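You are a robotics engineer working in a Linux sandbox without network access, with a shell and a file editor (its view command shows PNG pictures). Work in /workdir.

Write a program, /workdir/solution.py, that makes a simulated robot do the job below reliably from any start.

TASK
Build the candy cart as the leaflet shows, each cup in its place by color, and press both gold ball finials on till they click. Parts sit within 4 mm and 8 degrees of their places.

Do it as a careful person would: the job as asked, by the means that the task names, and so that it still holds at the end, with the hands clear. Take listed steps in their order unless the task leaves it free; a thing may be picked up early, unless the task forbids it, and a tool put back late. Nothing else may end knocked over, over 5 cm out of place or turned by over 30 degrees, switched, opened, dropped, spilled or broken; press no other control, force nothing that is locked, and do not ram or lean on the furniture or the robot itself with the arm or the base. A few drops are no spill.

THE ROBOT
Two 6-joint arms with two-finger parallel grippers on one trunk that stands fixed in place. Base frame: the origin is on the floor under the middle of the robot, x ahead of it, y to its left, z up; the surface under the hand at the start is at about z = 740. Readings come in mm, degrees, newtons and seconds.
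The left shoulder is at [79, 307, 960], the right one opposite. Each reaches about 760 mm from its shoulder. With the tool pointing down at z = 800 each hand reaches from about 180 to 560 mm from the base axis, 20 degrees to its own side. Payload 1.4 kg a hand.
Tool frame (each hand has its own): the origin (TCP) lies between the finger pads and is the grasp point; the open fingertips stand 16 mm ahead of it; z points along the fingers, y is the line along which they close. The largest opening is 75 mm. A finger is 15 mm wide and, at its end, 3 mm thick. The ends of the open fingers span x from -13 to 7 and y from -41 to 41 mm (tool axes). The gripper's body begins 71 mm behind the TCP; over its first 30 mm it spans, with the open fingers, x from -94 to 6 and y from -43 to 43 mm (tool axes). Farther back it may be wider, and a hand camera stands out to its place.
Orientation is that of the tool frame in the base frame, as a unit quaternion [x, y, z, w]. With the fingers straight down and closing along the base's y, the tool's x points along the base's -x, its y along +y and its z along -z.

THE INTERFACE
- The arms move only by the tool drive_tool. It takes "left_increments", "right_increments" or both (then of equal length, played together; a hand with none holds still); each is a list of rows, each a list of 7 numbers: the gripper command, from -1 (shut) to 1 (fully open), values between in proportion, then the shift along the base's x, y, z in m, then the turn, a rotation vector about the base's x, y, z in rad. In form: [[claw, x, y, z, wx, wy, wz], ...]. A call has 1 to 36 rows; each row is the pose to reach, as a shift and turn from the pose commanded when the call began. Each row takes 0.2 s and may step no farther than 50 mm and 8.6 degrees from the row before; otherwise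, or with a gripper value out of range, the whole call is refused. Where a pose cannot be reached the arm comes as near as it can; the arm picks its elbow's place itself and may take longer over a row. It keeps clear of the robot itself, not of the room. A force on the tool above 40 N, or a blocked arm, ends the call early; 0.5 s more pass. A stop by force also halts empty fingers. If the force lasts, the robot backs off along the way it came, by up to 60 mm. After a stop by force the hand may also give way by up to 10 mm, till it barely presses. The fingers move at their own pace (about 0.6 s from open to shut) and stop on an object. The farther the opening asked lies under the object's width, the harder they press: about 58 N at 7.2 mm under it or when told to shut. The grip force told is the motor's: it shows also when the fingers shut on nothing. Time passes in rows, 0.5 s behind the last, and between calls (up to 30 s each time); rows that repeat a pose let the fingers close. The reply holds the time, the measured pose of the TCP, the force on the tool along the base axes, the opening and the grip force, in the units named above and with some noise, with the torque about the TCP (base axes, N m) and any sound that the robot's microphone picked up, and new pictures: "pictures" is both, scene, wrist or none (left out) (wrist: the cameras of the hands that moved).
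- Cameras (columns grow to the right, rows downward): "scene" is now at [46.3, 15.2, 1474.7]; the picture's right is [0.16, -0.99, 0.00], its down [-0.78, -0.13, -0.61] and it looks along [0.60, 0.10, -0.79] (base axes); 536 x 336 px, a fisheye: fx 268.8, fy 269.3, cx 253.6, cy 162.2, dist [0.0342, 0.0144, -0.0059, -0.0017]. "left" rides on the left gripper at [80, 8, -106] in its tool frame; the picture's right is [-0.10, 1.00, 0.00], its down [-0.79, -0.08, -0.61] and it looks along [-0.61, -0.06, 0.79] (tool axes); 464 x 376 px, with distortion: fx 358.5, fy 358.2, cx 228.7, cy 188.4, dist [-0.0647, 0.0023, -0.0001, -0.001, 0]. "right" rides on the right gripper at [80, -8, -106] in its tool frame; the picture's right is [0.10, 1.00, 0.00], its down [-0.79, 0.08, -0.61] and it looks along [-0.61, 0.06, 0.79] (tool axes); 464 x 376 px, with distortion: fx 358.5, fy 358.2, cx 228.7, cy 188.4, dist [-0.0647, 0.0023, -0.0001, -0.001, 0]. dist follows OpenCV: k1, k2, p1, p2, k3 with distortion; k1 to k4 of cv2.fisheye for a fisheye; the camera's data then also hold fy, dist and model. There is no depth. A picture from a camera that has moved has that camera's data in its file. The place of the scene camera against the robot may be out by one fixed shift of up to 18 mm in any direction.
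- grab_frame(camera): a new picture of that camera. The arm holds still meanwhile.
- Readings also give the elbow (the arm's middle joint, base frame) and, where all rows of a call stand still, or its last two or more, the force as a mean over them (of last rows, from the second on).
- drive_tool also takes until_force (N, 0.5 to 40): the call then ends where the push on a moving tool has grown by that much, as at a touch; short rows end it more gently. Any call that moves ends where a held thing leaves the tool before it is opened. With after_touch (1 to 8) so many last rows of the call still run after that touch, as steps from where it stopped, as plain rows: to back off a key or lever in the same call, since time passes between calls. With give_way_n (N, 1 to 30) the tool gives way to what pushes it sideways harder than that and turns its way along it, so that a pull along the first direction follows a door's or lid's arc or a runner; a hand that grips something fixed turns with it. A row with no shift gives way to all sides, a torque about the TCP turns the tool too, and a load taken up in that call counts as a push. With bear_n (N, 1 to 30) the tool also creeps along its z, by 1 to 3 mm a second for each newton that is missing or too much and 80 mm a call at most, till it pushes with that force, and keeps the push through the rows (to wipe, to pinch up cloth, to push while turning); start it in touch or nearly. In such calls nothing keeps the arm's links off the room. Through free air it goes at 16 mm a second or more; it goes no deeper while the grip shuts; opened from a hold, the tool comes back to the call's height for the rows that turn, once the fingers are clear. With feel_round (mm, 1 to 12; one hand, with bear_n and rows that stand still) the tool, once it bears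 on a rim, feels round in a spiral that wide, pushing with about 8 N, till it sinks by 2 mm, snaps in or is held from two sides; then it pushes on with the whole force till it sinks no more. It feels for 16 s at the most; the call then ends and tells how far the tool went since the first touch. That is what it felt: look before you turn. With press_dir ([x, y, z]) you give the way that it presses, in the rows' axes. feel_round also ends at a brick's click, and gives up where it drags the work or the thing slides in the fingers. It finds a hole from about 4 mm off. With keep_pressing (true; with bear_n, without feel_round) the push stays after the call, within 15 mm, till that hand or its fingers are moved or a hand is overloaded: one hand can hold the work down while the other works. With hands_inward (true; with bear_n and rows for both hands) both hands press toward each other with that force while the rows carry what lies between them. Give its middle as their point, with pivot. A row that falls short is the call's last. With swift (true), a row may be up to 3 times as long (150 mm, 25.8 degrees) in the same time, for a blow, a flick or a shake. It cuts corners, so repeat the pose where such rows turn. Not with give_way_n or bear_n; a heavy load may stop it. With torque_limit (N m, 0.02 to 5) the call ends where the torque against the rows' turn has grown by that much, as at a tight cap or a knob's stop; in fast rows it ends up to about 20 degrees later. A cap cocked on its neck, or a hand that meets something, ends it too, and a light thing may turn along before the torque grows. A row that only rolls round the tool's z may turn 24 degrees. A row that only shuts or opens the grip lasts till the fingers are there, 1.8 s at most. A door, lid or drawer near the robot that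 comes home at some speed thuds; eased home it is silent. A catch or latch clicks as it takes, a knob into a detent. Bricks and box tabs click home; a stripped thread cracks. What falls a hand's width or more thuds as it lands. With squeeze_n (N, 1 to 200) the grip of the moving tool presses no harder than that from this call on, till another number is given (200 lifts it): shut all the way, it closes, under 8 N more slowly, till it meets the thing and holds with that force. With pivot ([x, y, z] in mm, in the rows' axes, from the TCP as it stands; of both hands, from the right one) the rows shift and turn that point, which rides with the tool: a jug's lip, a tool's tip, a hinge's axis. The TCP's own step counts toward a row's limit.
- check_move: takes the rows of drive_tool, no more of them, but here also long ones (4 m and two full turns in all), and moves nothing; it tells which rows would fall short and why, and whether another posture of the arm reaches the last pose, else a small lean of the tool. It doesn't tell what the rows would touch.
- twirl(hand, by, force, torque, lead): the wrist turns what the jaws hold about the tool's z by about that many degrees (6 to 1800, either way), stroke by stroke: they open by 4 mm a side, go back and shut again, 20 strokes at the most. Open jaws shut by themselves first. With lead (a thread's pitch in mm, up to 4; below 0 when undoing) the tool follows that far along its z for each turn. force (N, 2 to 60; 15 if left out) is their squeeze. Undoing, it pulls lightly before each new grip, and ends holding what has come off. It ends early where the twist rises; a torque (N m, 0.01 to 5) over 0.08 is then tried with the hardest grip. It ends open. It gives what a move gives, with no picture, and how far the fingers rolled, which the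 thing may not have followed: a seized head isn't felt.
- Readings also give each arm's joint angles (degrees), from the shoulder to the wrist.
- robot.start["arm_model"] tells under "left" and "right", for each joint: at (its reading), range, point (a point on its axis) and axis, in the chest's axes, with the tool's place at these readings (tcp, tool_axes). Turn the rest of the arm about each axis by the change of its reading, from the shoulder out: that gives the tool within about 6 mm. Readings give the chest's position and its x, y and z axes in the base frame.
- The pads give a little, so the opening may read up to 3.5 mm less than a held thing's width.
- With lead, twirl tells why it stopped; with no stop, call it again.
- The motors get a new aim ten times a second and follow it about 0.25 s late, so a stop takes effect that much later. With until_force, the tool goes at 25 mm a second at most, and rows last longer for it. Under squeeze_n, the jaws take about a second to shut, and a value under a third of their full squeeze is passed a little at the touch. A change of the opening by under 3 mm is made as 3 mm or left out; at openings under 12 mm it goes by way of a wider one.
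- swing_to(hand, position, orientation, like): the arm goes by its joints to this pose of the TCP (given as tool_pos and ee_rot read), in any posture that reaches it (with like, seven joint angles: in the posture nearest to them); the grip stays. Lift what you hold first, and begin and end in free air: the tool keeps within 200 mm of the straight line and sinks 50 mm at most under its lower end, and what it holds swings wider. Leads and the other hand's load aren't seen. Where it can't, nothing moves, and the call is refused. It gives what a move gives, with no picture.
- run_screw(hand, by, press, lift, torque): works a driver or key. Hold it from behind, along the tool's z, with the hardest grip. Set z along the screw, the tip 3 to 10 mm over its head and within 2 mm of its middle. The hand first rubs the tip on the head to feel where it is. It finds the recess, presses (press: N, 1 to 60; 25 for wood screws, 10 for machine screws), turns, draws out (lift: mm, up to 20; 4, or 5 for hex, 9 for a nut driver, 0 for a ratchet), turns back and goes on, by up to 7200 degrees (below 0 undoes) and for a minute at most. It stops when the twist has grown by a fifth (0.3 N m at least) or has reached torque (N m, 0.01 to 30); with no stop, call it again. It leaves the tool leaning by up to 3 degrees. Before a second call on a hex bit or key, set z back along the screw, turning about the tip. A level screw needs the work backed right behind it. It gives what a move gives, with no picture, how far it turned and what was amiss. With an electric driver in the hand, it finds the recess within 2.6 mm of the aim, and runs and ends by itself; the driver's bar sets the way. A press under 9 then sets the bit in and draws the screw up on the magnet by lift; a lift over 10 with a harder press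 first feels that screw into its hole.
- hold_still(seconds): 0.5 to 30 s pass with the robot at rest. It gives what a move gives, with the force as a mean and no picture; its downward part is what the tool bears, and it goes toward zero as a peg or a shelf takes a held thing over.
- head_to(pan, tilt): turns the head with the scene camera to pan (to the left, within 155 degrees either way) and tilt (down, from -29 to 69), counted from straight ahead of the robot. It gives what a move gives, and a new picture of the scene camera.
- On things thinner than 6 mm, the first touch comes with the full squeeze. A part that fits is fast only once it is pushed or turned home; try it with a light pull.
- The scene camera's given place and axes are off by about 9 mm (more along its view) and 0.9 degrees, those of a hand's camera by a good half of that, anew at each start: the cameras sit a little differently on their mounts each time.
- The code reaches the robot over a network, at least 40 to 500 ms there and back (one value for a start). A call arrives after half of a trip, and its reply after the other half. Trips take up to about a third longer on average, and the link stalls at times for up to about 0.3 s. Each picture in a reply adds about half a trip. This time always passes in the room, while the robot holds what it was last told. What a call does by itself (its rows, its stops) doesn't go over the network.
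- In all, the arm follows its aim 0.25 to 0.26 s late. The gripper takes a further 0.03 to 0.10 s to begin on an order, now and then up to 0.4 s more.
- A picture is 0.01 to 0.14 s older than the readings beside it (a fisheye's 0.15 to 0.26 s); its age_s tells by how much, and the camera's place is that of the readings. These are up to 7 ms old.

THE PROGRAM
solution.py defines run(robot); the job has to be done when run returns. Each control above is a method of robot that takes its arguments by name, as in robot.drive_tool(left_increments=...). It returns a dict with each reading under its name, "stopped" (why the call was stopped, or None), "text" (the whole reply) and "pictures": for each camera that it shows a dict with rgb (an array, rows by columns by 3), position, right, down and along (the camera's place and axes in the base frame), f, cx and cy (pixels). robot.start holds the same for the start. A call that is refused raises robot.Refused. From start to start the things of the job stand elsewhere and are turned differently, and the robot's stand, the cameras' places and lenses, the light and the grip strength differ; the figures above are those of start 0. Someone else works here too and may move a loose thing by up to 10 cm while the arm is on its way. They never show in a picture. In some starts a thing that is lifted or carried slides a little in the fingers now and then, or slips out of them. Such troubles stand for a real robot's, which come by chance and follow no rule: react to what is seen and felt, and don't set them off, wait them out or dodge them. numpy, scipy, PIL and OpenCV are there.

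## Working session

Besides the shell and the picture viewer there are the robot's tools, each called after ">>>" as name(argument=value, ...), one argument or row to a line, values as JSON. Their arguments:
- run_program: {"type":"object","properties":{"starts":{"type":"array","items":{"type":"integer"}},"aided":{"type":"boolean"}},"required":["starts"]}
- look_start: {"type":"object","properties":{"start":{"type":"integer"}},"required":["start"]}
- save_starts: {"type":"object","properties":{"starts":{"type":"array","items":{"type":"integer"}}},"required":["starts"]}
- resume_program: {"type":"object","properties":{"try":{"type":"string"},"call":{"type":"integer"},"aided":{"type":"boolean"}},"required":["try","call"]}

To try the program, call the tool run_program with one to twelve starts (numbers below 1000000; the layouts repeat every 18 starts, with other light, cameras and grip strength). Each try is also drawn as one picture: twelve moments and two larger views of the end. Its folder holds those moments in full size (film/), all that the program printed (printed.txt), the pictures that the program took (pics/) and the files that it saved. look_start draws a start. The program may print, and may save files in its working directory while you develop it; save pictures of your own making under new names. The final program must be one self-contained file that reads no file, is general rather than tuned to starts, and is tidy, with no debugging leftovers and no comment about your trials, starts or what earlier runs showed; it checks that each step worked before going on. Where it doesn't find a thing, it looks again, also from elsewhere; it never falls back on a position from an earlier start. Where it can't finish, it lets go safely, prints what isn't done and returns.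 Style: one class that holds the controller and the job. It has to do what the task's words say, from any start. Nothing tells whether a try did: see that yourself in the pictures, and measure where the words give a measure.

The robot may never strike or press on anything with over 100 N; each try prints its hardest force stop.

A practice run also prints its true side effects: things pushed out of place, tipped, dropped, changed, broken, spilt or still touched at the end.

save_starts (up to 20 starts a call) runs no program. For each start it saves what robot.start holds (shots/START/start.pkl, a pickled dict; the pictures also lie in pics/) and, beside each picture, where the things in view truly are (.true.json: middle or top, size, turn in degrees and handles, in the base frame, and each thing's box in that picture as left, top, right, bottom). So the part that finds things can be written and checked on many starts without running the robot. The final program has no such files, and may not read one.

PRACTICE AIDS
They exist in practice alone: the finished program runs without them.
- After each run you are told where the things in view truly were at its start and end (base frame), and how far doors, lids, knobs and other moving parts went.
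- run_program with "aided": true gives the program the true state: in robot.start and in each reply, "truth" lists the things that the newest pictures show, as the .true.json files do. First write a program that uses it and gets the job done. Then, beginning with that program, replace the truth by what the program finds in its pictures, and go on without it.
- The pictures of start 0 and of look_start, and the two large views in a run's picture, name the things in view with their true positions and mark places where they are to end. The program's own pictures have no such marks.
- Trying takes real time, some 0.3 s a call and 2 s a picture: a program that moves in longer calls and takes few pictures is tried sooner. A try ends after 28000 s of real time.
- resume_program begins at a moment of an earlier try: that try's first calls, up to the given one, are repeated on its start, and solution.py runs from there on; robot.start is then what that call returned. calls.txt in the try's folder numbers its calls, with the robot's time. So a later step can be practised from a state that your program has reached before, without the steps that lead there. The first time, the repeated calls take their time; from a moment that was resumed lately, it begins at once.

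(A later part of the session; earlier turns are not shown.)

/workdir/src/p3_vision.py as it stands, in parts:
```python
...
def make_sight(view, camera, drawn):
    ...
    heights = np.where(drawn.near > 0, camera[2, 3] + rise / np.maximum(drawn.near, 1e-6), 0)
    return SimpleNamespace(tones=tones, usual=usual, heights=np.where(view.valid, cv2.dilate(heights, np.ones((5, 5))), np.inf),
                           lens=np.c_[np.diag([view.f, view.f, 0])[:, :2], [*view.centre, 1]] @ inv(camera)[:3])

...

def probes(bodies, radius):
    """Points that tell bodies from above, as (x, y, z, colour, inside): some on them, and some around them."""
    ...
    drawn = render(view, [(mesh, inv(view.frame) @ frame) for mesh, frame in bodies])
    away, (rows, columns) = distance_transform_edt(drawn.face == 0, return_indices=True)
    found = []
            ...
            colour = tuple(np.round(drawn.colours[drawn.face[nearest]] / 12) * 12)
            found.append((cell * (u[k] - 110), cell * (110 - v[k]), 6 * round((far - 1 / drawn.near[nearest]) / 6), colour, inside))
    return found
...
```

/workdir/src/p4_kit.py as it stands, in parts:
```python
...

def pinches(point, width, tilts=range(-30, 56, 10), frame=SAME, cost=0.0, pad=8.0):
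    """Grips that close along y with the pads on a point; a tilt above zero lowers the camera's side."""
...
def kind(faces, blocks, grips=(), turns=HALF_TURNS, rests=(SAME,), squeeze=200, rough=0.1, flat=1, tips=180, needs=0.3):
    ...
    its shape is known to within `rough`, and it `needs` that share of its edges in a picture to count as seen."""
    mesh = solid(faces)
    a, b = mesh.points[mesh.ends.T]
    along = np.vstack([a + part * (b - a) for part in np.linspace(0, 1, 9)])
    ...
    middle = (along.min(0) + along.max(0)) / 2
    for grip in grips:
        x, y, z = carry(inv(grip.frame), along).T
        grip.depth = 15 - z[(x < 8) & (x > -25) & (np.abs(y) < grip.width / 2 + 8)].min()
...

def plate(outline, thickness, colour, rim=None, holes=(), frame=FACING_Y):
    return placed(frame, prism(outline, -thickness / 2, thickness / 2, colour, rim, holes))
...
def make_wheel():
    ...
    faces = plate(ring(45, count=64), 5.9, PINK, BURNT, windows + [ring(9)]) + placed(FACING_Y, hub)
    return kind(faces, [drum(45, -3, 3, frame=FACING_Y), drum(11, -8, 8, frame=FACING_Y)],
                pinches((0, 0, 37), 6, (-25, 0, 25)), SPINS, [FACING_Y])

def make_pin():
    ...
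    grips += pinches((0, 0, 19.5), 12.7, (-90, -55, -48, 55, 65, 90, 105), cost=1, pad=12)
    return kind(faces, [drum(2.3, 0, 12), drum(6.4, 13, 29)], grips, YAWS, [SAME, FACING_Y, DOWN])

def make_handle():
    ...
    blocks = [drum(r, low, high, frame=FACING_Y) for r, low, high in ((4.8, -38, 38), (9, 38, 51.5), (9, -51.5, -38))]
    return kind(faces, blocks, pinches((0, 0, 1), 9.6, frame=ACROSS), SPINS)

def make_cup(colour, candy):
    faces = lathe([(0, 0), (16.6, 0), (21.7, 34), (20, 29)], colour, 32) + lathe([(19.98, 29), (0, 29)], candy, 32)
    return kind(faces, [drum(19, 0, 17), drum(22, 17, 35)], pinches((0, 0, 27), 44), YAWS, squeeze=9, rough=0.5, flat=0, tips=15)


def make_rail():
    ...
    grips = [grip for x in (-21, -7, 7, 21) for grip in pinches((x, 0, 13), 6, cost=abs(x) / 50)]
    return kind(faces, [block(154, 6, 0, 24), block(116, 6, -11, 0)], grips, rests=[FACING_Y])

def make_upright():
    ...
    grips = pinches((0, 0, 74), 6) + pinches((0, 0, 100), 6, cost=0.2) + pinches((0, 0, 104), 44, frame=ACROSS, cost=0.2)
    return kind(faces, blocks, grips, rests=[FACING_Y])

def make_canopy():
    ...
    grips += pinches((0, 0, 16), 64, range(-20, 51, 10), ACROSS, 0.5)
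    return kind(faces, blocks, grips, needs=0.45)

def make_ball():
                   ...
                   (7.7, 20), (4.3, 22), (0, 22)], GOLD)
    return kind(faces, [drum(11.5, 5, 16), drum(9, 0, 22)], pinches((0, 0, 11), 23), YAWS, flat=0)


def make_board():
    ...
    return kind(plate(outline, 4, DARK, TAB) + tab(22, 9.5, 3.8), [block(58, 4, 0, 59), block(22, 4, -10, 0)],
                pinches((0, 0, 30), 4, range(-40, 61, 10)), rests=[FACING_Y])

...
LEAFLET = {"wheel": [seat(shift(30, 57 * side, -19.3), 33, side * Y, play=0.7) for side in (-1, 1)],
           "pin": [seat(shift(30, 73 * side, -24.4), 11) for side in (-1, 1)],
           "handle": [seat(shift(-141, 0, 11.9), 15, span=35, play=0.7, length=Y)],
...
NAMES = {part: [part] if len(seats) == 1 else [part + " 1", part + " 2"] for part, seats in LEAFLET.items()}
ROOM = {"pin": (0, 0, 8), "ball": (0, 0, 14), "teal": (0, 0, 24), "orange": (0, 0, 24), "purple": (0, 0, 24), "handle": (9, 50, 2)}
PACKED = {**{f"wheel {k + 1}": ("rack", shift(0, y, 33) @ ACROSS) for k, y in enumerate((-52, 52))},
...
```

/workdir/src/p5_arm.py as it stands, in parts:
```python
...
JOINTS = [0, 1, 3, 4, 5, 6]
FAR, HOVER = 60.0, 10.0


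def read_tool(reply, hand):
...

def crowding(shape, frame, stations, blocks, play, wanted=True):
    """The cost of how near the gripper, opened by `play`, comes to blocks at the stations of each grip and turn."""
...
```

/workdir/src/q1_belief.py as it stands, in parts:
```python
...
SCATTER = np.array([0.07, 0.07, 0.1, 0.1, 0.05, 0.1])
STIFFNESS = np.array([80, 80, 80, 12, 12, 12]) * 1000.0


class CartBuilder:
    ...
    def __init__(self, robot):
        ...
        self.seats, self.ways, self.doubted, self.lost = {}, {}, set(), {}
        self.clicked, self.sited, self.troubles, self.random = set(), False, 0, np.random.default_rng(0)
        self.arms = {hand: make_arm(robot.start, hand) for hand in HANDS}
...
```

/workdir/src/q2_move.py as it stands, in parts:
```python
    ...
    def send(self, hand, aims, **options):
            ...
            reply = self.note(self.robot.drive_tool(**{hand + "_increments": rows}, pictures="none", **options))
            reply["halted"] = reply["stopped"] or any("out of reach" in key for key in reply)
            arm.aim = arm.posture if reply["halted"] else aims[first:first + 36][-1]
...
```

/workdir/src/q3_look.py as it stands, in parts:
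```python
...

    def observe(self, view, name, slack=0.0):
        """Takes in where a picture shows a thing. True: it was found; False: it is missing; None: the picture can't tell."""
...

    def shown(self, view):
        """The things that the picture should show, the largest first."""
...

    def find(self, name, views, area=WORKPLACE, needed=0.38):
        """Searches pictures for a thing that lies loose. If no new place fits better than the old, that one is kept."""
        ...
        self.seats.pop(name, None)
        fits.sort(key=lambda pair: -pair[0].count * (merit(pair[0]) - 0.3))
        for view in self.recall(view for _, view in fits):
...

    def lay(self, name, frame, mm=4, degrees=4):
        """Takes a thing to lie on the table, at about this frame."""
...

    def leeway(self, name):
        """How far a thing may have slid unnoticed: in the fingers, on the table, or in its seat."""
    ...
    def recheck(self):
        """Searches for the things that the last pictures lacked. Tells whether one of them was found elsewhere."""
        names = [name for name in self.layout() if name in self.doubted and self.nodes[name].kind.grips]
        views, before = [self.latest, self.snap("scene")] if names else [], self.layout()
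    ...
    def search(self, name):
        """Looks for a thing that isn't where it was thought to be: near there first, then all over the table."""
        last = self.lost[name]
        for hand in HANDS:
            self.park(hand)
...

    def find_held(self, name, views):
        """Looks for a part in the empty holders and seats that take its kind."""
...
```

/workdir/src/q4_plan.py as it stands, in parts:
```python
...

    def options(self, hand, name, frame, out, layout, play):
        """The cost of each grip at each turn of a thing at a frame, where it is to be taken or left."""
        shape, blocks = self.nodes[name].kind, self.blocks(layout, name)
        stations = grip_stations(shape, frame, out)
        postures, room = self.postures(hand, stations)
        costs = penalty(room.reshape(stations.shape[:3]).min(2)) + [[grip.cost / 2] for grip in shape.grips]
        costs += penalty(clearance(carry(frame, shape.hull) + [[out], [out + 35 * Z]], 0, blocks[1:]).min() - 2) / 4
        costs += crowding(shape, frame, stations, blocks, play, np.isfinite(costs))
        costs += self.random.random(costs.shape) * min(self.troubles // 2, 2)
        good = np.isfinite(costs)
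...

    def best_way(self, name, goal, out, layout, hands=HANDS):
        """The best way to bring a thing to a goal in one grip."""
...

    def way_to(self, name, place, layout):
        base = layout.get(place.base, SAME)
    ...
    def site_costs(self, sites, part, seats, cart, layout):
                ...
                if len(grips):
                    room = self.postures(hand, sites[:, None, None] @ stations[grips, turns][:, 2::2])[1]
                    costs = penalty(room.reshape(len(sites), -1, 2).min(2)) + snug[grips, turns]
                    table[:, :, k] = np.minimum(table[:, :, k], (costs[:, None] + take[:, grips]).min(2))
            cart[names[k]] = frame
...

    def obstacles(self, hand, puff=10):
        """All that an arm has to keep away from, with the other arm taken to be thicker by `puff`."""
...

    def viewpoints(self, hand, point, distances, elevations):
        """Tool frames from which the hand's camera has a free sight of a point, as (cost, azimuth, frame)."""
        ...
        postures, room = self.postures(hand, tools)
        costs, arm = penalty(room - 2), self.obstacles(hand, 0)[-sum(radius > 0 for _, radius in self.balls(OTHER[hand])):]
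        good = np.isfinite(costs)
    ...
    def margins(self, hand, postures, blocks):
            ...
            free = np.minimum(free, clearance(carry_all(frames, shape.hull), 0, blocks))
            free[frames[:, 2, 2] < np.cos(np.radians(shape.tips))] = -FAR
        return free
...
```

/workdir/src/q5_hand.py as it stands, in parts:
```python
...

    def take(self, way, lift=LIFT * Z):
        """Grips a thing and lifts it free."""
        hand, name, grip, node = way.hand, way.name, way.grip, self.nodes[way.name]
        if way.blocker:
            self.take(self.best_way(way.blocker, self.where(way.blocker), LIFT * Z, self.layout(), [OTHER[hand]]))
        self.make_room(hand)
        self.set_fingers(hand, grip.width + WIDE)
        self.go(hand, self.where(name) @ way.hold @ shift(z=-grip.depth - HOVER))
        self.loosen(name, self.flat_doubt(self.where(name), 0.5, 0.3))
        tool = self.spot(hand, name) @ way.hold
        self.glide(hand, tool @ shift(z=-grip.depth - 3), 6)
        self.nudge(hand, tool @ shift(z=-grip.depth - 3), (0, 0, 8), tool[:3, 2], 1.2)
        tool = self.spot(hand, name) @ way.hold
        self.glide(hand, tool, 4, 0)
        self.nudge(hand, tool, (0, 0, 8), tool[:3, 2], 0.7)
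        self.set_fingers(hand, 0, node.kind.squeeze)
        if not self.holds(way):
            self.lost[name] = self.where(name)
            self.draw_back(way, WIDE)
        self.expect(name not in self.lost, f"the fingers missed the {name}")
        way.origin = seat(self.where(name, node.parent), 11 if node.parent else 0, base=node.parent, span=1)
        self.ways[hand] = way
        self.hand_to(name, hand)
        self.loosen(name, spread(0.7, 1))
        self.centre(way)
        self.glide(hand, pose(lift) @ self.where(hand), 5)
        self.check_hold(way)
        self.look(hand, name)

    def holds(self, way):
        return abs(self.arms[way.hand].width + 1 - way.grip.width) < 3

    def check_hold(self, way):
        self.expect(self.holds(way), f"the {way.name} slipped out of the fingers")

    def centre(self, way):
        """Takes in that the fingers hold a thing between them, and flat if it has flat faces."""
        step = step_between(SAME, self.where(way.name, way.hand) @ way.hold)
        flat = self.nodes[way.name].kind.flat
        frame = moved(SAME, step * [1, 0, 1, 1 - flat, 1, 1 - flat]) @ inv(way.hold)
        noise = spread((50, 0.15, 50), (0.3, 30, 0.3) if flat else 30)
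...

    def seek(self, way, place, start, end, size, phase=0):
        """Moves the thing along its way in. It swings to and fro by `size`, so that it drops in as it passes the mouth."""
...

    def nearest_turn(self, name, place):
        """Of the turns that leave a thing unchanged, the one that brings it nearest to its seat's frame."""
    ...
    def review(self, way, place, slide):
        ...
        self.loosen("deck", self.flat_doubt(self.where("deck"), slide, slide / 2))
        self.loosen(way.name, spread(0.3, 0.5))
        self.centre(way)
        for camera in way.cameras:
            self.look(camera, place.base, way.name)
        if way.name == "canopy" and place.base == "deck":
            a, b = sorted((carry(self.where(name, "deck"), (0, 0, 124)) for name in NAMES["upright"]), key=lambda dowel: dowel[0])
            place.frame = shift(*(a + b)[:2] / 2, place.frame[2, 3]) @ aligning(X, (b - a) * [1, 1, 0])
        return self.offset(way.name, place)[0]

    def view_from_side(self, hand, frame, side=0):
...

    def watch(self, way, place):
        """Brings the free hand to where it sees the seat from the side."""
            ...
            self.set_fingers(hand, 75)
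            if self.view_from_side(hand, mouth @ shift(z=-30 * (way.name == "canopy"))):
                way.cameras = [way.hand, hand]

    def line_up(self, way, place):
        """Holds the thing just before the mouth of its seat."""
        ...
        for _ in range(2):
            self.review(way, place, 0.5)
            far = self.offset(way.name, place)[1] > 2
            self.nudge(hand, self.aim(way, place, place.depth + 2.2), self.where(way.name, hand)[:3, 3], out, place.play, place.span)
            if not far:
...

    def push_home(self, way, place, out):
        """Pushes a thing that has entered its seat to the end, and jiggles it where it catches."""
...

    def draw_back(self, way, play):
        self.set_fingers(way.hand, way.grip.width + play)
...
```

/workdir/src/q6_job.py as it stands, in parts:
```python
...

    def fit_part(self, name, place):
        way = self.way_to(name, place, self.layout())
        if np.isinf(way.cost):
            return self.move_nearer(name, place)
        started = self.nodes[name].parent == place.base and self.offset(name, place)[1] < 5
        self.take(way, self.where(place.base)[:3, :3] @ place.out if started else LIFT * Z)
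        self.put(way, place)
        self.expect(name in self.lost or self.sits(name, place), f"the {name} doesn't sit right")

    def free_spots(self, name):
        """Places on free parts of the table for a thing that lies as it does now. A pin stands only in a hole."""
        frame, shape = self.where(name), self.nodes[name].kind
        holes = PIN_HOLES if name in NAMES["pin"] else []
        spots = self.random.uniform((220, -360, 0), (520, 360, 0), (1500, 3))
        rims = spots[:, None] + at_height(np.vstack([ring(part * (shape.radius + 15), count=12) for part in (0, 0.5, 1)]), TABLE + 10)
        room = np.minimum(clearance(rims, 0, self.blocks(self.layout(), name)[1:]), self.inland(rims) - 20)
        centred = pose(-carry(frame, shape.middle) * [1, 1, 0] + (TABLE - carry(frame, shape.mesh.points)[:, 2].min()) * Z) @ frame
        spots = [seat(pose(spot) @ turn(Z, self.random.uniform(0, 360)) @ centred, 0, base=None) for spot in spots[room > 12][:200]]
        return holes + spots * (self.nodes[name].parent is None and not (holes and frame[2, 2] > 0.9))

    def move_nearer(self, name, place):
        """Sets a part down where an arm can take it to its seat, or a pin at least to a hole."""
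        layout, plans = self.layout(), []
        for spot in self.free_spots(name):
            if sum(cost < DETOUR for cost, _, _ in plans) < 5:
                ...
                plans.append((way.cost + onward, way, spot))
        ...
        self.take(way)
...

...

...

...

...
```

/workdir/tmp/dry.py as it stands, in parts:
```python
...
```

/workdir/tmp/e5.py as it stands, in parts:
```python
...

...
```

View /tmp/see.png

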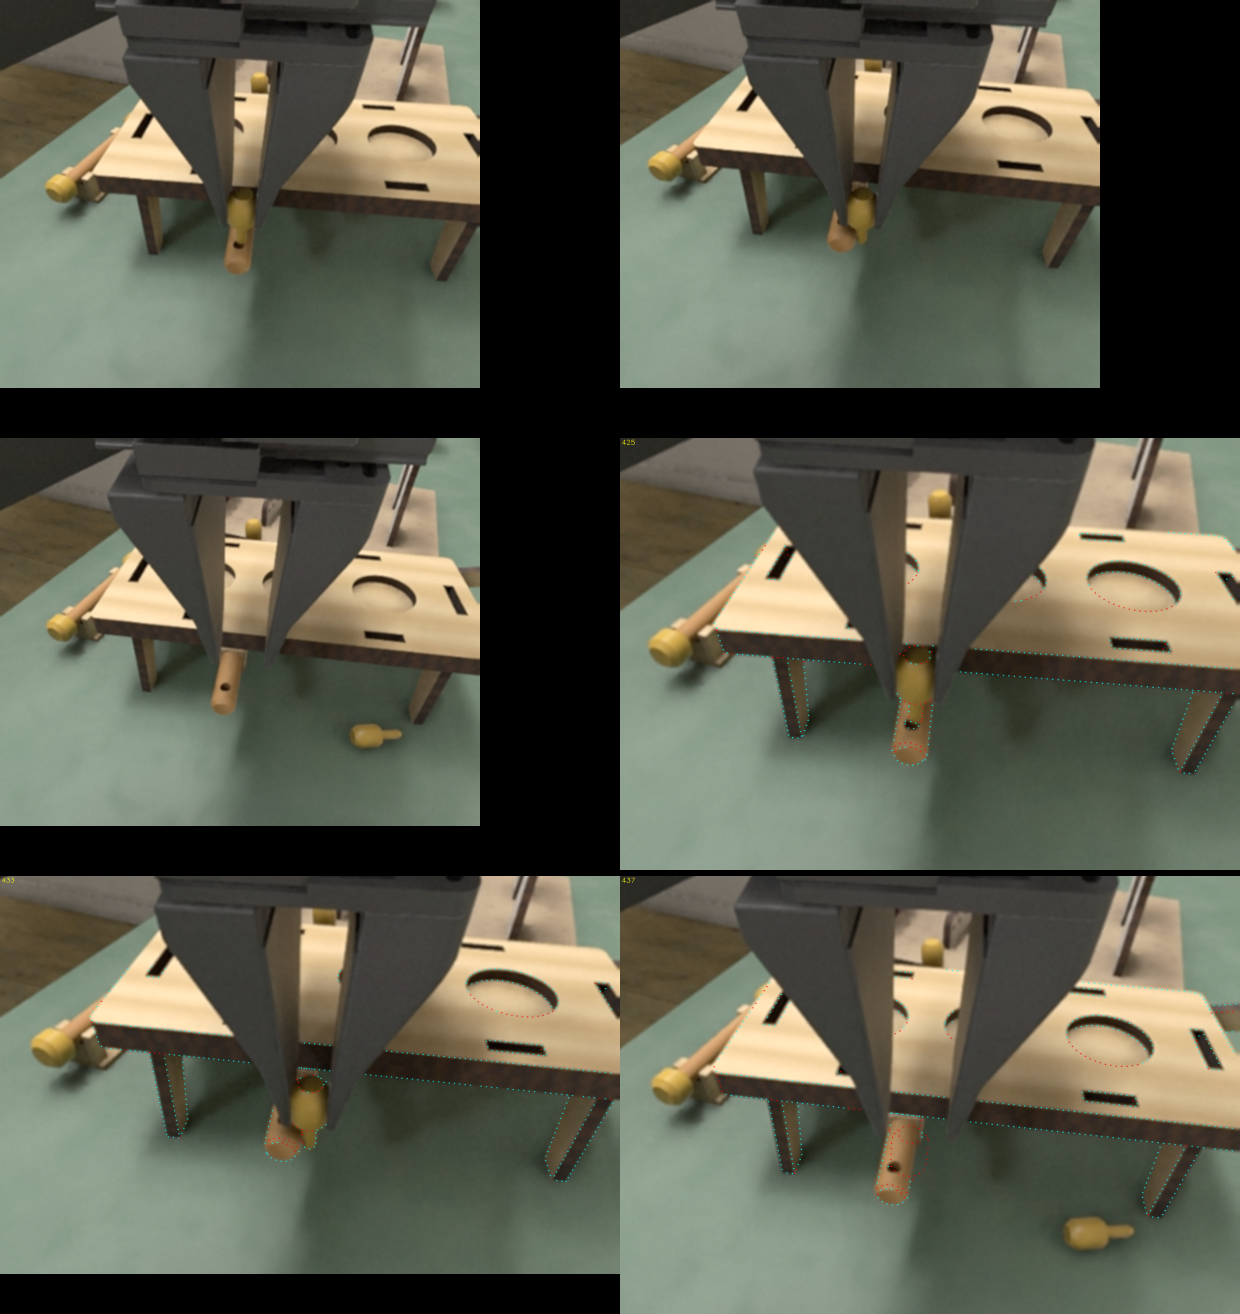

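```bash
cd /workdir; python3 - <<'E'
import json,glob
f=sorted(glob.glob('shots/1/pics/*scene*.true.json'))[0]
d=json.load(open(f))
L=d if isinstance(d,list) else d.get('things',d)
for t in (L if isinstance(L,list) else L.items()):
    s=json.dumps(t)
    if any(k in s for k in ('pin','ball','finial','deck','stand')): print(s[:260])
E
ls runs/030_start10; cat runs/030_start10/out.txt | cut -c1-700; grep -h "put pin" runs/02[78]*/dbg.txt runs/031*/dbg.txt | cut -c1-80
```

```text
{"name": "plywood cart deck", "centre": [393.0, 106.0, 784.0], "size": [260.0, 164.0, 88.0], "yaw": -91.0, "tilt": 0, "foot_top_z": [740.0, 828.0], "box": [221, 179, 320, 244]}
{"name": "pink cart wheel", "centre": [295.0, 407.0, 791.0], "size": [90.0, 90.0, 16.0], "yaw": -90.0, "tilt": 90, "foot_top_z": [740.0, 841.0], "box": [148, 196, 175, 215]}
{"name": "pink cart wheel", "centre": [295.0, 303.0, 791.0], "size": [90.0, 90.0, 16.0], "yaw": -90.0, "tilt": 90, "foot_top_z": [740.0, 841.0], "box": [177, 207, 207, 227]}
{"name": "gold axle pin", "centre": [277.0, -374.0, 754.0], "size": [13.0, 13.0, 29.0], "yaw": -107.0, "tilt": 0, "foot_top_z": [740.0, 769.0], "box": [415, 293, 423, 299]}
{"name": "gold ball finial", "centre": [264.0, -280.0, 751.0], "size": [23.0, 23.0, 22.0], "yaw": 135.0, "tilt": 0, "foot_top_z": [740.0, 762.0], "box": [383, 291, 392, 300]}
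{"name": "gold ball finial", "centre": [390.0, -308.0, 751.0], "size": [23.0, 23.0, 22.0], "yaw": 133.0, "tilt": 0, "foot_top_z": [740.0, 762.0], "box": [397, 251, 405, 260]}
calls.txt
film
film.png
out.txt
pics
printed.txt
solution.py
3 12:12.6/98mm/15d/st25/[4.9 7.3] 15:15.6/120mm/18d/st24/[6.1 8.6] 18:20.8/141mm/21d/st23/[ 7.5 10.2] 21:6.5/164mm/25d/st23/[ 9.  11.6] BLK
3 12:14.2/91mm/13d/st24/[4.3 5.9] 15:18.1/113mm/17d/st24/[5.5 7.4] 18:20.9/134mm/20d/st23/[6.7 8.2] 21:6.4/156mm/22d/st22/[8.  8.9] BLK
3 12:15.4/88mm/13d/st12/[4.3 5.8] 13.5:15.8/100mm/15d/st12/[4.9 6.3] 15:17.7/110mm/16d/st12/[5.4 6.4] 16.5:20.8/121mm/17d/st11/[6.1 6.8] 18:24.9/132mm/19d/st12/[6.7 7. ] 19.5:26.6/142mm/20d/st11/[7.4 7.4] 21:27.1/149mm/21d/st11/[7.9 7.6] 22.5:28.4/154mm/21d/st10/[8.3 7.4] 24:8.0/163mm/22d/st9/[9.3 6.8] BLK
8 12:15.7/83mm/12d/st24/[3.6 4.8] 15:18.8/105mm/15d/st24/[4.6 6.1] 18:22.9/126mm/18d/st23/[5.8 7. ] 21:27.1/144mm/21d/st22/[6.7 7.8] 24:7.8/164mm/23d/st20/[8.1 8.1] BLK
3 peak16 None [-2.8, -2.0, 11.6] t107.2 peak20 None [-5.1, -1.1, 13.0] t112.8 peak24 None [-4.3, -1.2, 14.4] t118.4 peak28 stopped in row 15 (right hand): the arm was blocked (hand on something outside); the commanded pose is now the measured one [-3.9, -0.4, 7.1] t122.0
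3 peak20 None [-5.3, -1.6, 12.6] t137.1 peak28 stopped in row 15 (right hand): the arm was blocked (hand on something outside); the commanded pose is now the measured one [-4.7, -1.8, 7.5] t140.6
[135] ** put pin 1 r deck x1 [ 0.2 -0.4 -0.5  1.6]
[167] ** put pin 2 l deck x1 [ 0.5  0.4 -1.4  2.1]
[135] ** put pin 2 l deck x1 [ 0.3  0.6 -1.3  2.2]
[242] ** put pin 1 l None x10 [ 0.3 -0.9  0.   0. ]
[277] ** put pin 1 l deck x2 [-0.7 -0.7  1.2  2.5]
[401] ** put pin 2 r None x10 [ 1.5  0.4 -0.   0. ]
[434] ** put pin 2 r deck x1 [ 0.7  0.3 -1.2  1.7]
[138] ** put pin 2 r deck x1 [0.7 1.  0.2 1.4]
[188] ** put pin 1 l deck x3 [-0.7 -0.6 -1.6  1.1]
[137] ** put pin 1 l deck x2 [ 0.3 -0.4 -1.5  2.3]
[167] ** put pin 2 r deck x1 [ 0.4 -0.9 -1.9  1.9]
[225] ** put pin 1 l deck x14 [-0.3 -0.8 -0.2  1.3]
[445] ** put pin 2 r deck x13 [ 0.1  1.1 -0.6  0.9]
[260] ** put pin 2 r deck x13 [ 0.6  1.1 -2.5  0.4]
[528] ** put pin 1 r deck x17 [-0.   0.8 -2.1  2.3]
[233] ** put pin 2 l deck x13 [ 0.1  0.1 -1.5  1. ]
[437] ** put pin 1 r deck x13 [-4.3  0.1  0.4  2. ]
```

```bash
cd /workdir/tmp; export OMP_NUM_THREADS=1; (python3 plan.py 0 1 2 3 4 5 6 7 8 > o1.txt 2>&1 &) ; sleep 3; python3 plan.py 9 10 11 12 13 14 15 16 17 > o2.txt 2>&1; sleep 20; cat o1.txt o2.txt | cut -c1-330; python3 top.py 2 8 9 14
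```

```text
0 64s None pin 1 4
1 49s (array([390.,  40.]), 45) deck r1
2 16s (array([510., -80.]), -15) deck l1; upright 2 inf at [581. 349.] z1 take [1 0] leave [0 1]; ball 1 4
3 29s (array([470., 100.]), -60) deck l1; ball 2 4
4 19s (array([490., 160.]), -165) deck l1
5 32s (array([490.,  40.]), 165) deck r1; ball 2 4
6 50s (array([430.,  40.]), 30) deck l1; ball 1 4
7 37s (array([470.,  40.]), 165) deck l1; ball 2 4; ball 1 4
9 19s (array([510.,  20.]), 165) deck l1; pin 1 inf at [ 520. -215.] z1 take [0 1] leave [1 0]; ball 1 4
10 22s (array([470., 100.]), 180) deck l1; ball 2 inf at [ 427. -327.] z1 take [0 1] leave [1 1]
11 32s (array([450.,  20.]), 15) deck l1; ball 2 4
12 20s (array([510., -40.]), 180) deck r1; rail 1 4; ball 2 4
13 33s (array([430., 120.]), -165) deck l1
14 47s (array([410., -20.]), -75) deck r1; pin 2 inf at [ 308. -200.] z0 take [0 1] leave [1 1]
15 23s (array([530.,  60.]), 150) deck l1; ball 2 inf at [ 354. -189.] z1 take [1 1] leave [1 1]
16 18s (array([450.,  20.]), 15) deck r1; pin 2 5; ball 1 4
17 71s (array([390.,   0.]), 165) deck r1
```

View /tmp/see.png

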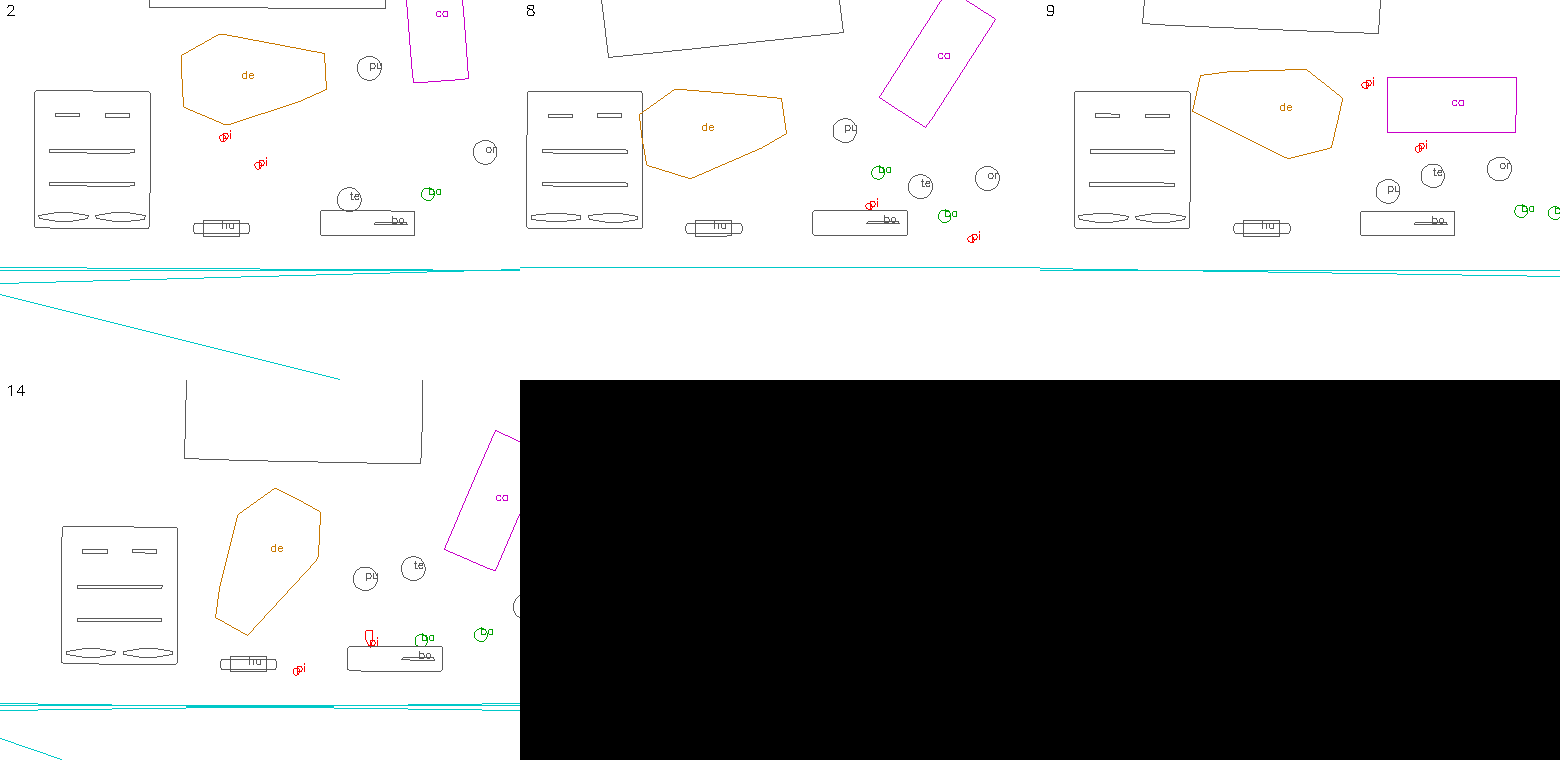

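```bash
cd /workdir/tmp; cat > e9.py <<'E'
from ed import *
# ---- vision
sub('src/p3_vision.py','''    return SimpleNamespace(tones=tones, usual=usual, heights=np.where(view.valid, cv2.dilate(heights, np.ones((5, 5))), np.inf),
                           lens=''','''    return SimpleNamespace(tones=tones, usual=usual, heights=np.where(view.valid, cv2.dilate(heights, np.ones((5, 5))), np.inf),
                           eye=camera[:3, 3], f=view.f, lens=''')
between('src/p3_vision.py','def probes(','    away, (rows','''def plan_view(bodies, cell):
    """A drawing of bodies from far above, with the point that each pixel shows."""
    view = SimpleNamespace(f=2e4 / cell, centre=np.array([110, 110]), size=np.array([221, 221]),
                           valid=np.ones((221, 221), bool), frame=shift(z=2e4) @ turn(X, 180))
    drawn = render(view, [(mesh, inv(view.frame) @ frame) for mesh, frame in bodies])
    v, u = np.mgrid[-110:111, -110:111]
    drawn.points = np.dstack([cell * u, -cell * v, 2e4 - 1 / np.maximum(drawn.near, 1e-9)])
    return drawn


def probes(bodies, radius):
    """Points that tell bodies from above, as (x, y, z, colour, inside): some on them, and some around them."""
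    cell = max(radius / 50, 0.7)
    drawn = plan_view(bodies, cell)
''')
sub('src/p3_vision.py','''(cell * (u[k] - 110), cell * (110 - v[k]), 6 * round((far - 1 / drawn.near[nearest]) / 6), colour, inside)''',
 '''(*drawn.points[v[k], u[k], :2], 6 * round(drawn.points[nearest][2] / 6), colour, inside)''')
open('/workdir/src/p3_vision.py','a').write('''

def skin(shape, random):
    """Points all over a thing, given from its middle and in random order, and the faces on which they lie."""
    points, faces = [], []
    for side in (turn(axis, angle) for axis, angle in ((X, 0), (X, 90), (X, 180), (X, 270), (Y, 90), (Y, 270))):
        drawn = plan_view([(shape.mesh, side @ pose(-shape.middle))], shape.radius / 100)
        points.append(carry(inv(side), drawn.points[drawn.face > 0]))
        faces.append(drawn.face[drawn.face > 0] - 1)
    some = random.permutation(sum(map(len, faces)))[:400]
    return np.vstack(points)[some], np.concatenate(faces)[some]


def jolted(frames, mm, radians, random):
    """The frames, each shifted and turned at random by about so much."""
    steps = np.tile(np.eye(4), (len(frames), 1, 1))
    sizes = np.exp(random.normal(0, 0.7, (len(frames), 1)))
    steps[:, :3, 3] = random.normal(0, mm, (len(frames), 3)) * sizes
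    steps[:, :3, :3] = Rotation.from_rotvec(random.normal(0, radians, (len(frames), 3)) * sizes).as_matrix()
    return frames @ steps


def tumble(sights, shape, area, random):
    """The likeliest places of a thing that may lie any way up and on anything, as (score, frame).
    Many frames are tried; the best of them then creep to where the thing covers most of its colours."""
    points, faces = skin(shape, random)
    colours, tints = np.unique(shape.mesh.colours[faces], axis=0, return_inverse=True)
    evidence = [np.dstack([likeness(sight.tones, 0.8 * colour) - sight.usual for colour in colours]) for sight in sights]

    def scores(frames, maps, count):
        spots, normals = carry_all(frames, points[:count]), shape.mesh.normals[faces[:count]] @ frames[:, :3, :3].transpose(0, 2, 1)
        total = -np.maximum(TABLE - 2 - spots[..., 2].min(1), 0) / 30
        for sight, image in zip(sights, maps):
            pixels = spots @ sight.lens[:, :3].T + sight.lens[:, 3]
            u, v = np.clip(pixels[..., :2] / np.maximum(pixels[..., 2:], 1), 0, np.array(image.shape[1::-1]) - 1).astype(int).transpose(2, 0, 1)
            facing = np.maximum(normals @ unit(sight.eye - frames[:, :3, 3])[..., None], 0)[..., 0]
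            total += 4 * (facing * image[v, u, tints.ravel()[:count]] * (spots[..., 2] > sight.heights[v, u] - 4)).mean(1) / len(sights)
        return total

    frames = np.tile(np.eye(4), (int(np.ptp(area, axis=0).prod() / 8), 1, 1))
    frames[:, :3, :3] = Rotation.from_quat(random.normal(size=(len(frames), 4))).as_matrix()
    frames[:, :3, 3] = np.c_[random.uniform(*area, (len(frames), 2)), TABLE + 5 + random.exponential(35, len(frames))]
    for size, kept, count in ((0.2, 200, 30), (0.1, 100, 70), (0.04, 40, 160), (0.015, 20, 400)):
        blurs = [size * max(shape.radius, 30) * sight.f / norm(sight.eye - [*area.mean(0), TABLE]) for sight in sights]
        maps = [np.atleast_3d(cv2.GaussianBlur(np.maximum(image, 0 if size > 0.05 else -1), (0, 0), max(blur / 2, 0.5)))
                for image, blur in zip(evidence, blurs)]
        frames = frames[np.argsort(-scores(frames, maps, count))[:kept]]
        for _ in range(16):
            tries = np.concatenate([frames, jolted(np.tile(frames, (11, 1, 1)), size * max(shape.radius, 20) / 2, size * 1.5, random)])
            best = scores(tries, maps, count).reshape(12, -1).argmax(0)
            frames = tries.reshape(12, -1, 4, 4)[best, np.arange(kept)]
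    return sorted(zip(scores(frames, maps, count), frames @ pose(-shape.middle)), key=lambda place: -place[0])[:10]
''')
# ---- kit
f='src/p4_kit.py'
between(f,'def pinches(','    mesh = solid(faces)\n    a, b','''def pinches(point, width, tilts=range(-30, 56, 10), frame=SAME, cost=0.0, pad=8.0, sink=0.0):
    """Grips that close along y with the pads on a point; a tilt above zero lowers the camera's side."""
    return [SimpleNamespace(frame=frame @ pose(point) @ turn(Y, -tilt) @ DOWN @ shift(z=-pad), width=width,
                            cost=cost + abs(tilt - 10) / 100, sink=sink) for tilt in tilts]


def all_round(points, width, step=30):
    """Makeshift grips on these points from all sides."""
    return [grip for point in points for grip in pinches(point, width, range(-180, 180, step), cost=6)]


def nips(x, y, depth, width, angle=0):
    """Fingertip grips on the edges of a plate that lies flat. They sink till the tips touch, `depth` under its middle."""
    return [grip for yaw in (angle, angle + 180)
            for grip in pinches((0, 0, 0), width, (-15, 0, 15, 30), FACING_Y @ shift(x, y, -depth) @ turn(Z, yaw), 10, 18, 2.5)]


def kind(faces, blocks, grips=(), turns=HALF_TURNS, rests=(SAME,), spares=(), squeeze=200, rough=0.1, flat=1, tips=180, needs=0.3):
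    """A kind of thing: `turns` leave it unchanged, `rests` are the ways in which it may lie on the table, its shape is
    known to within `rough`, and it `needs` that share of its edges in a picture to count as seen.
    It has a twin, `awkward`, that may also be held by the spare grips."""
''')
between(f,'    for grip in grips:\n','def plate(','''    for grip in [*grips, *spares]:
        x, y, z = carry(inv(grip.frame), along).T
        grip.depth = 15 - z[(x < 8) & (x > -25) & (np.abs(y) < grip.width / 2 + 8)].min(initial=13)
    shape = SimpleNamespace(mesh=mesh, blocks=blocks, hull=hull, middle=middle, radius=norm(along - middle, axis=1).max(),
                            grips=grips, turns=turns, squeeze=squeeze, rough=rough, flat=flat, tips=tips, needs=needs,
                            shows=1 - np.abs(unit(turn_vector(turns[2]))) if len(turns) > 2 else 1,
                            rests=[shift(z=TABLE - carry(rest, along)[:, 2].min()) @ rest for rest in rests])
    shape.awkward = copy.copy(shape)
    shape.awkward.grips = [*grips, *spares]
    return shape


''')
sub(f,'''    return kind(faces, [drum(45, -3, 3, frame=FACING_Y), drum(11, -8, 8, frame=FACING_Y)],
                pinches((0, 0, 37), 6, (-25, 0, 25)), SPINS, [FACING_Y])''','''    spares = nips(0, 0, -3, 22) + pinches((0, 0, 37), 6, (-45, -12, 12, 45), cost=1)
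    wheel = kind(faces, [drum(45, -3, 3, frame=FACING_Y), drum(11, -8, 8, frame=FACING_Y)],
                 pinches((0, 0, 37), 6, (-25, 0, 25)), SPINS, [FACING_Y], spares)
    wheel.awkward.turns = SPINS[np.arange(len(SPINS)) % 6 < 2]
    return wheel''')
sub(f,'grips, YAWS, [SAME, FACING_Y, DOWN])','grips, YAWS, [SAME, FACING_Y, DOWN], all_round([(0, 0, 20)], 12.7, 20))')
sub(f,'''    return kind(faces, blocks, pinches((0, 0, 1), 9.6, frame=ACROSS), SPINS)''','''    spares = [grip for x in (-20, 20) for grip in pinches((x, 0, 1), 9.6, frame=ACROSS, cost=4)]
    return kind(faces, blocks, pinches((0, 0, 1), 9.6, frame=ACROSS), SPINS, spares=spares)''')
sub(f,'''pinches((0, 0, 27), 44), YAWS, squeeze=9, rough=0.5, flat=0, tips=15)''','''pinches((0, 0, 27), 44), YAWS,
                spares=all_round([(0, 0, 8)], 37.5, 20) + all_round([(0, 0, 25)], 43, 20), squeeze=9, rough=0.5, flat=0, tips=15)''')
sub(f,'''    return kind(faces, [block(154, 6, 0, 24), block(116, 6, -11, 0)], grips, rests=[FACING_Y])''',
'''    spares = [grip for x in (-70, -21, 21, 70) for grip in nips(x, 12.1, 3, 24.3) + all_round([(0.9 * x, 0, 11)], 6)]
    return kind(faces, [block(154, 6, 0, 24), block(116, 6, -11, 0)], grips, rests=[FACING_Y], spares=spares)''')
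sub(f,'''    return kind(faces, blocks, grips, rests=[FACING_Y])''','''    spares = nips(0, 8, 3, 44, 90) + nips(0, 56, 3, 27, 90) + nips(0, 104, 3, 44, 90) + all_round([(0, 0, z) for z in (14, 56, 100)], 6)
    return kind(faces, blocks, grips, rests=[FACING_Y], spares=spares)''')
sub(f,'''    return kind(faces, blocks, grips, needs=0.45)''','''    spares = [grip for x in (-18, 18) for y in (-49, 49) for grip in pinches((x, y, -9), 2, range(140, 221, 20), cost=10)]
    return kind(faces, blocks, grips, spares=spares, needs=0.45)''')
sub(f,'''pinches((0, 0, 11), 23), YAWS, flat=0)''','''pinches((0, 0, 11), 23), YAWS,
                spares=all_round([(0, 0, 11)], 23, 15), flat=0)''')
sub(f,'''                pinches((0, 0, 30), 4, range(-40, 61, 10)), rests=[FACING_Y])''','''                pinches((0, 0, 30), 4, range(-40, 61, 10)), rests=[FACING_Y],
                spares=nips(0, 12.5, 2, 55.8, 90) + nips(0, 47, 2, 55.8, 90) + all_round([(-14, 0, 14), (14, 0, 14), (0, 0, 44)], 4))''')
sub(f,'seat(shift(30, 73 * side, -24.4), 11)','seat(shift(30, 73 * side, -25.4), 11.3)')
sub(f,'ROOM = {','''SWAY = {"upright 1": spread(0.1, (0.5, 0.2, 0.1)), "upright 2": spread(0.1, (0.5, 0.2, 0.1)), "canopy": spread((1.5, 0.6, 0.2), 0.4)}
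ROOM = {''')
# ---- arm
f='src/p5_arm.py'
sub(f,'FAR, HOVER = 60.0, 10.0\n','FAR, HOVER = 60.0, 10.0\nSTIFFNESS = np.array([80, 80, 80, 12, 12, 12]) * 1000.0\n')
sub('src/q1_belief.py','STIFFNESS = np.array([80, 80, 80, 12, 12, 12]) * 1000.0\n','SWINGS = (0, 1.8, 1.8, 1.8, 2.5, 0, 1.8, 3, 1.8, 2.5, 1.8, 3.5)\n')
sub(f,'def crowding(','''def softness(mounts, postures):
    """The cost of pressing down in these postures, by how far the arm gives for each newton."""
    frames = chain(mounts, postures)
    levers = np.cross(frames[:, :6, :3, 2], frames[:, 6:, :3, 3] - frames[:, :6, :3, 3])[..., 2]
    return 2 * np.maximum((levers ** 2 / STIFFNESS).sum(1) - 4.5, 0)


def crowding(''')
# ---- moving
sub('src/q2_move.py','''            reply["halted"] =''','''            self.heard += reply.get("heard", "")
            reply["halted"] =''')
sub('src/q1_belief.py','''        self.clicked, self.sited, self.troubles, self.random = set(), False, 0, np.random.default_rng(0)''','''        self.clicked, self.heard, self.sited, self.troubles = set(), "", False, 0
        self.random = np.random.default_rng(0)''')
# ---- looking
f='src/q3_look.py'
between(f,'    def observe(','    def shown(','''    def observe(self, view, name, slack=None):
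        """Takes in where a picture shows a thing. True: it was found; False: it is missing; None: the picture can't tell.
        With `slack` it is also sought so much farther off, if it is missing or in a hand."""
        result = self.match(view, name)
        if result.count < 20:
            return None
        missing = merit(result) < result.needed
        if slack is not None and (missing or self.nodes[name].parent in HANDS):
            wide = self.match(view, name, slack)
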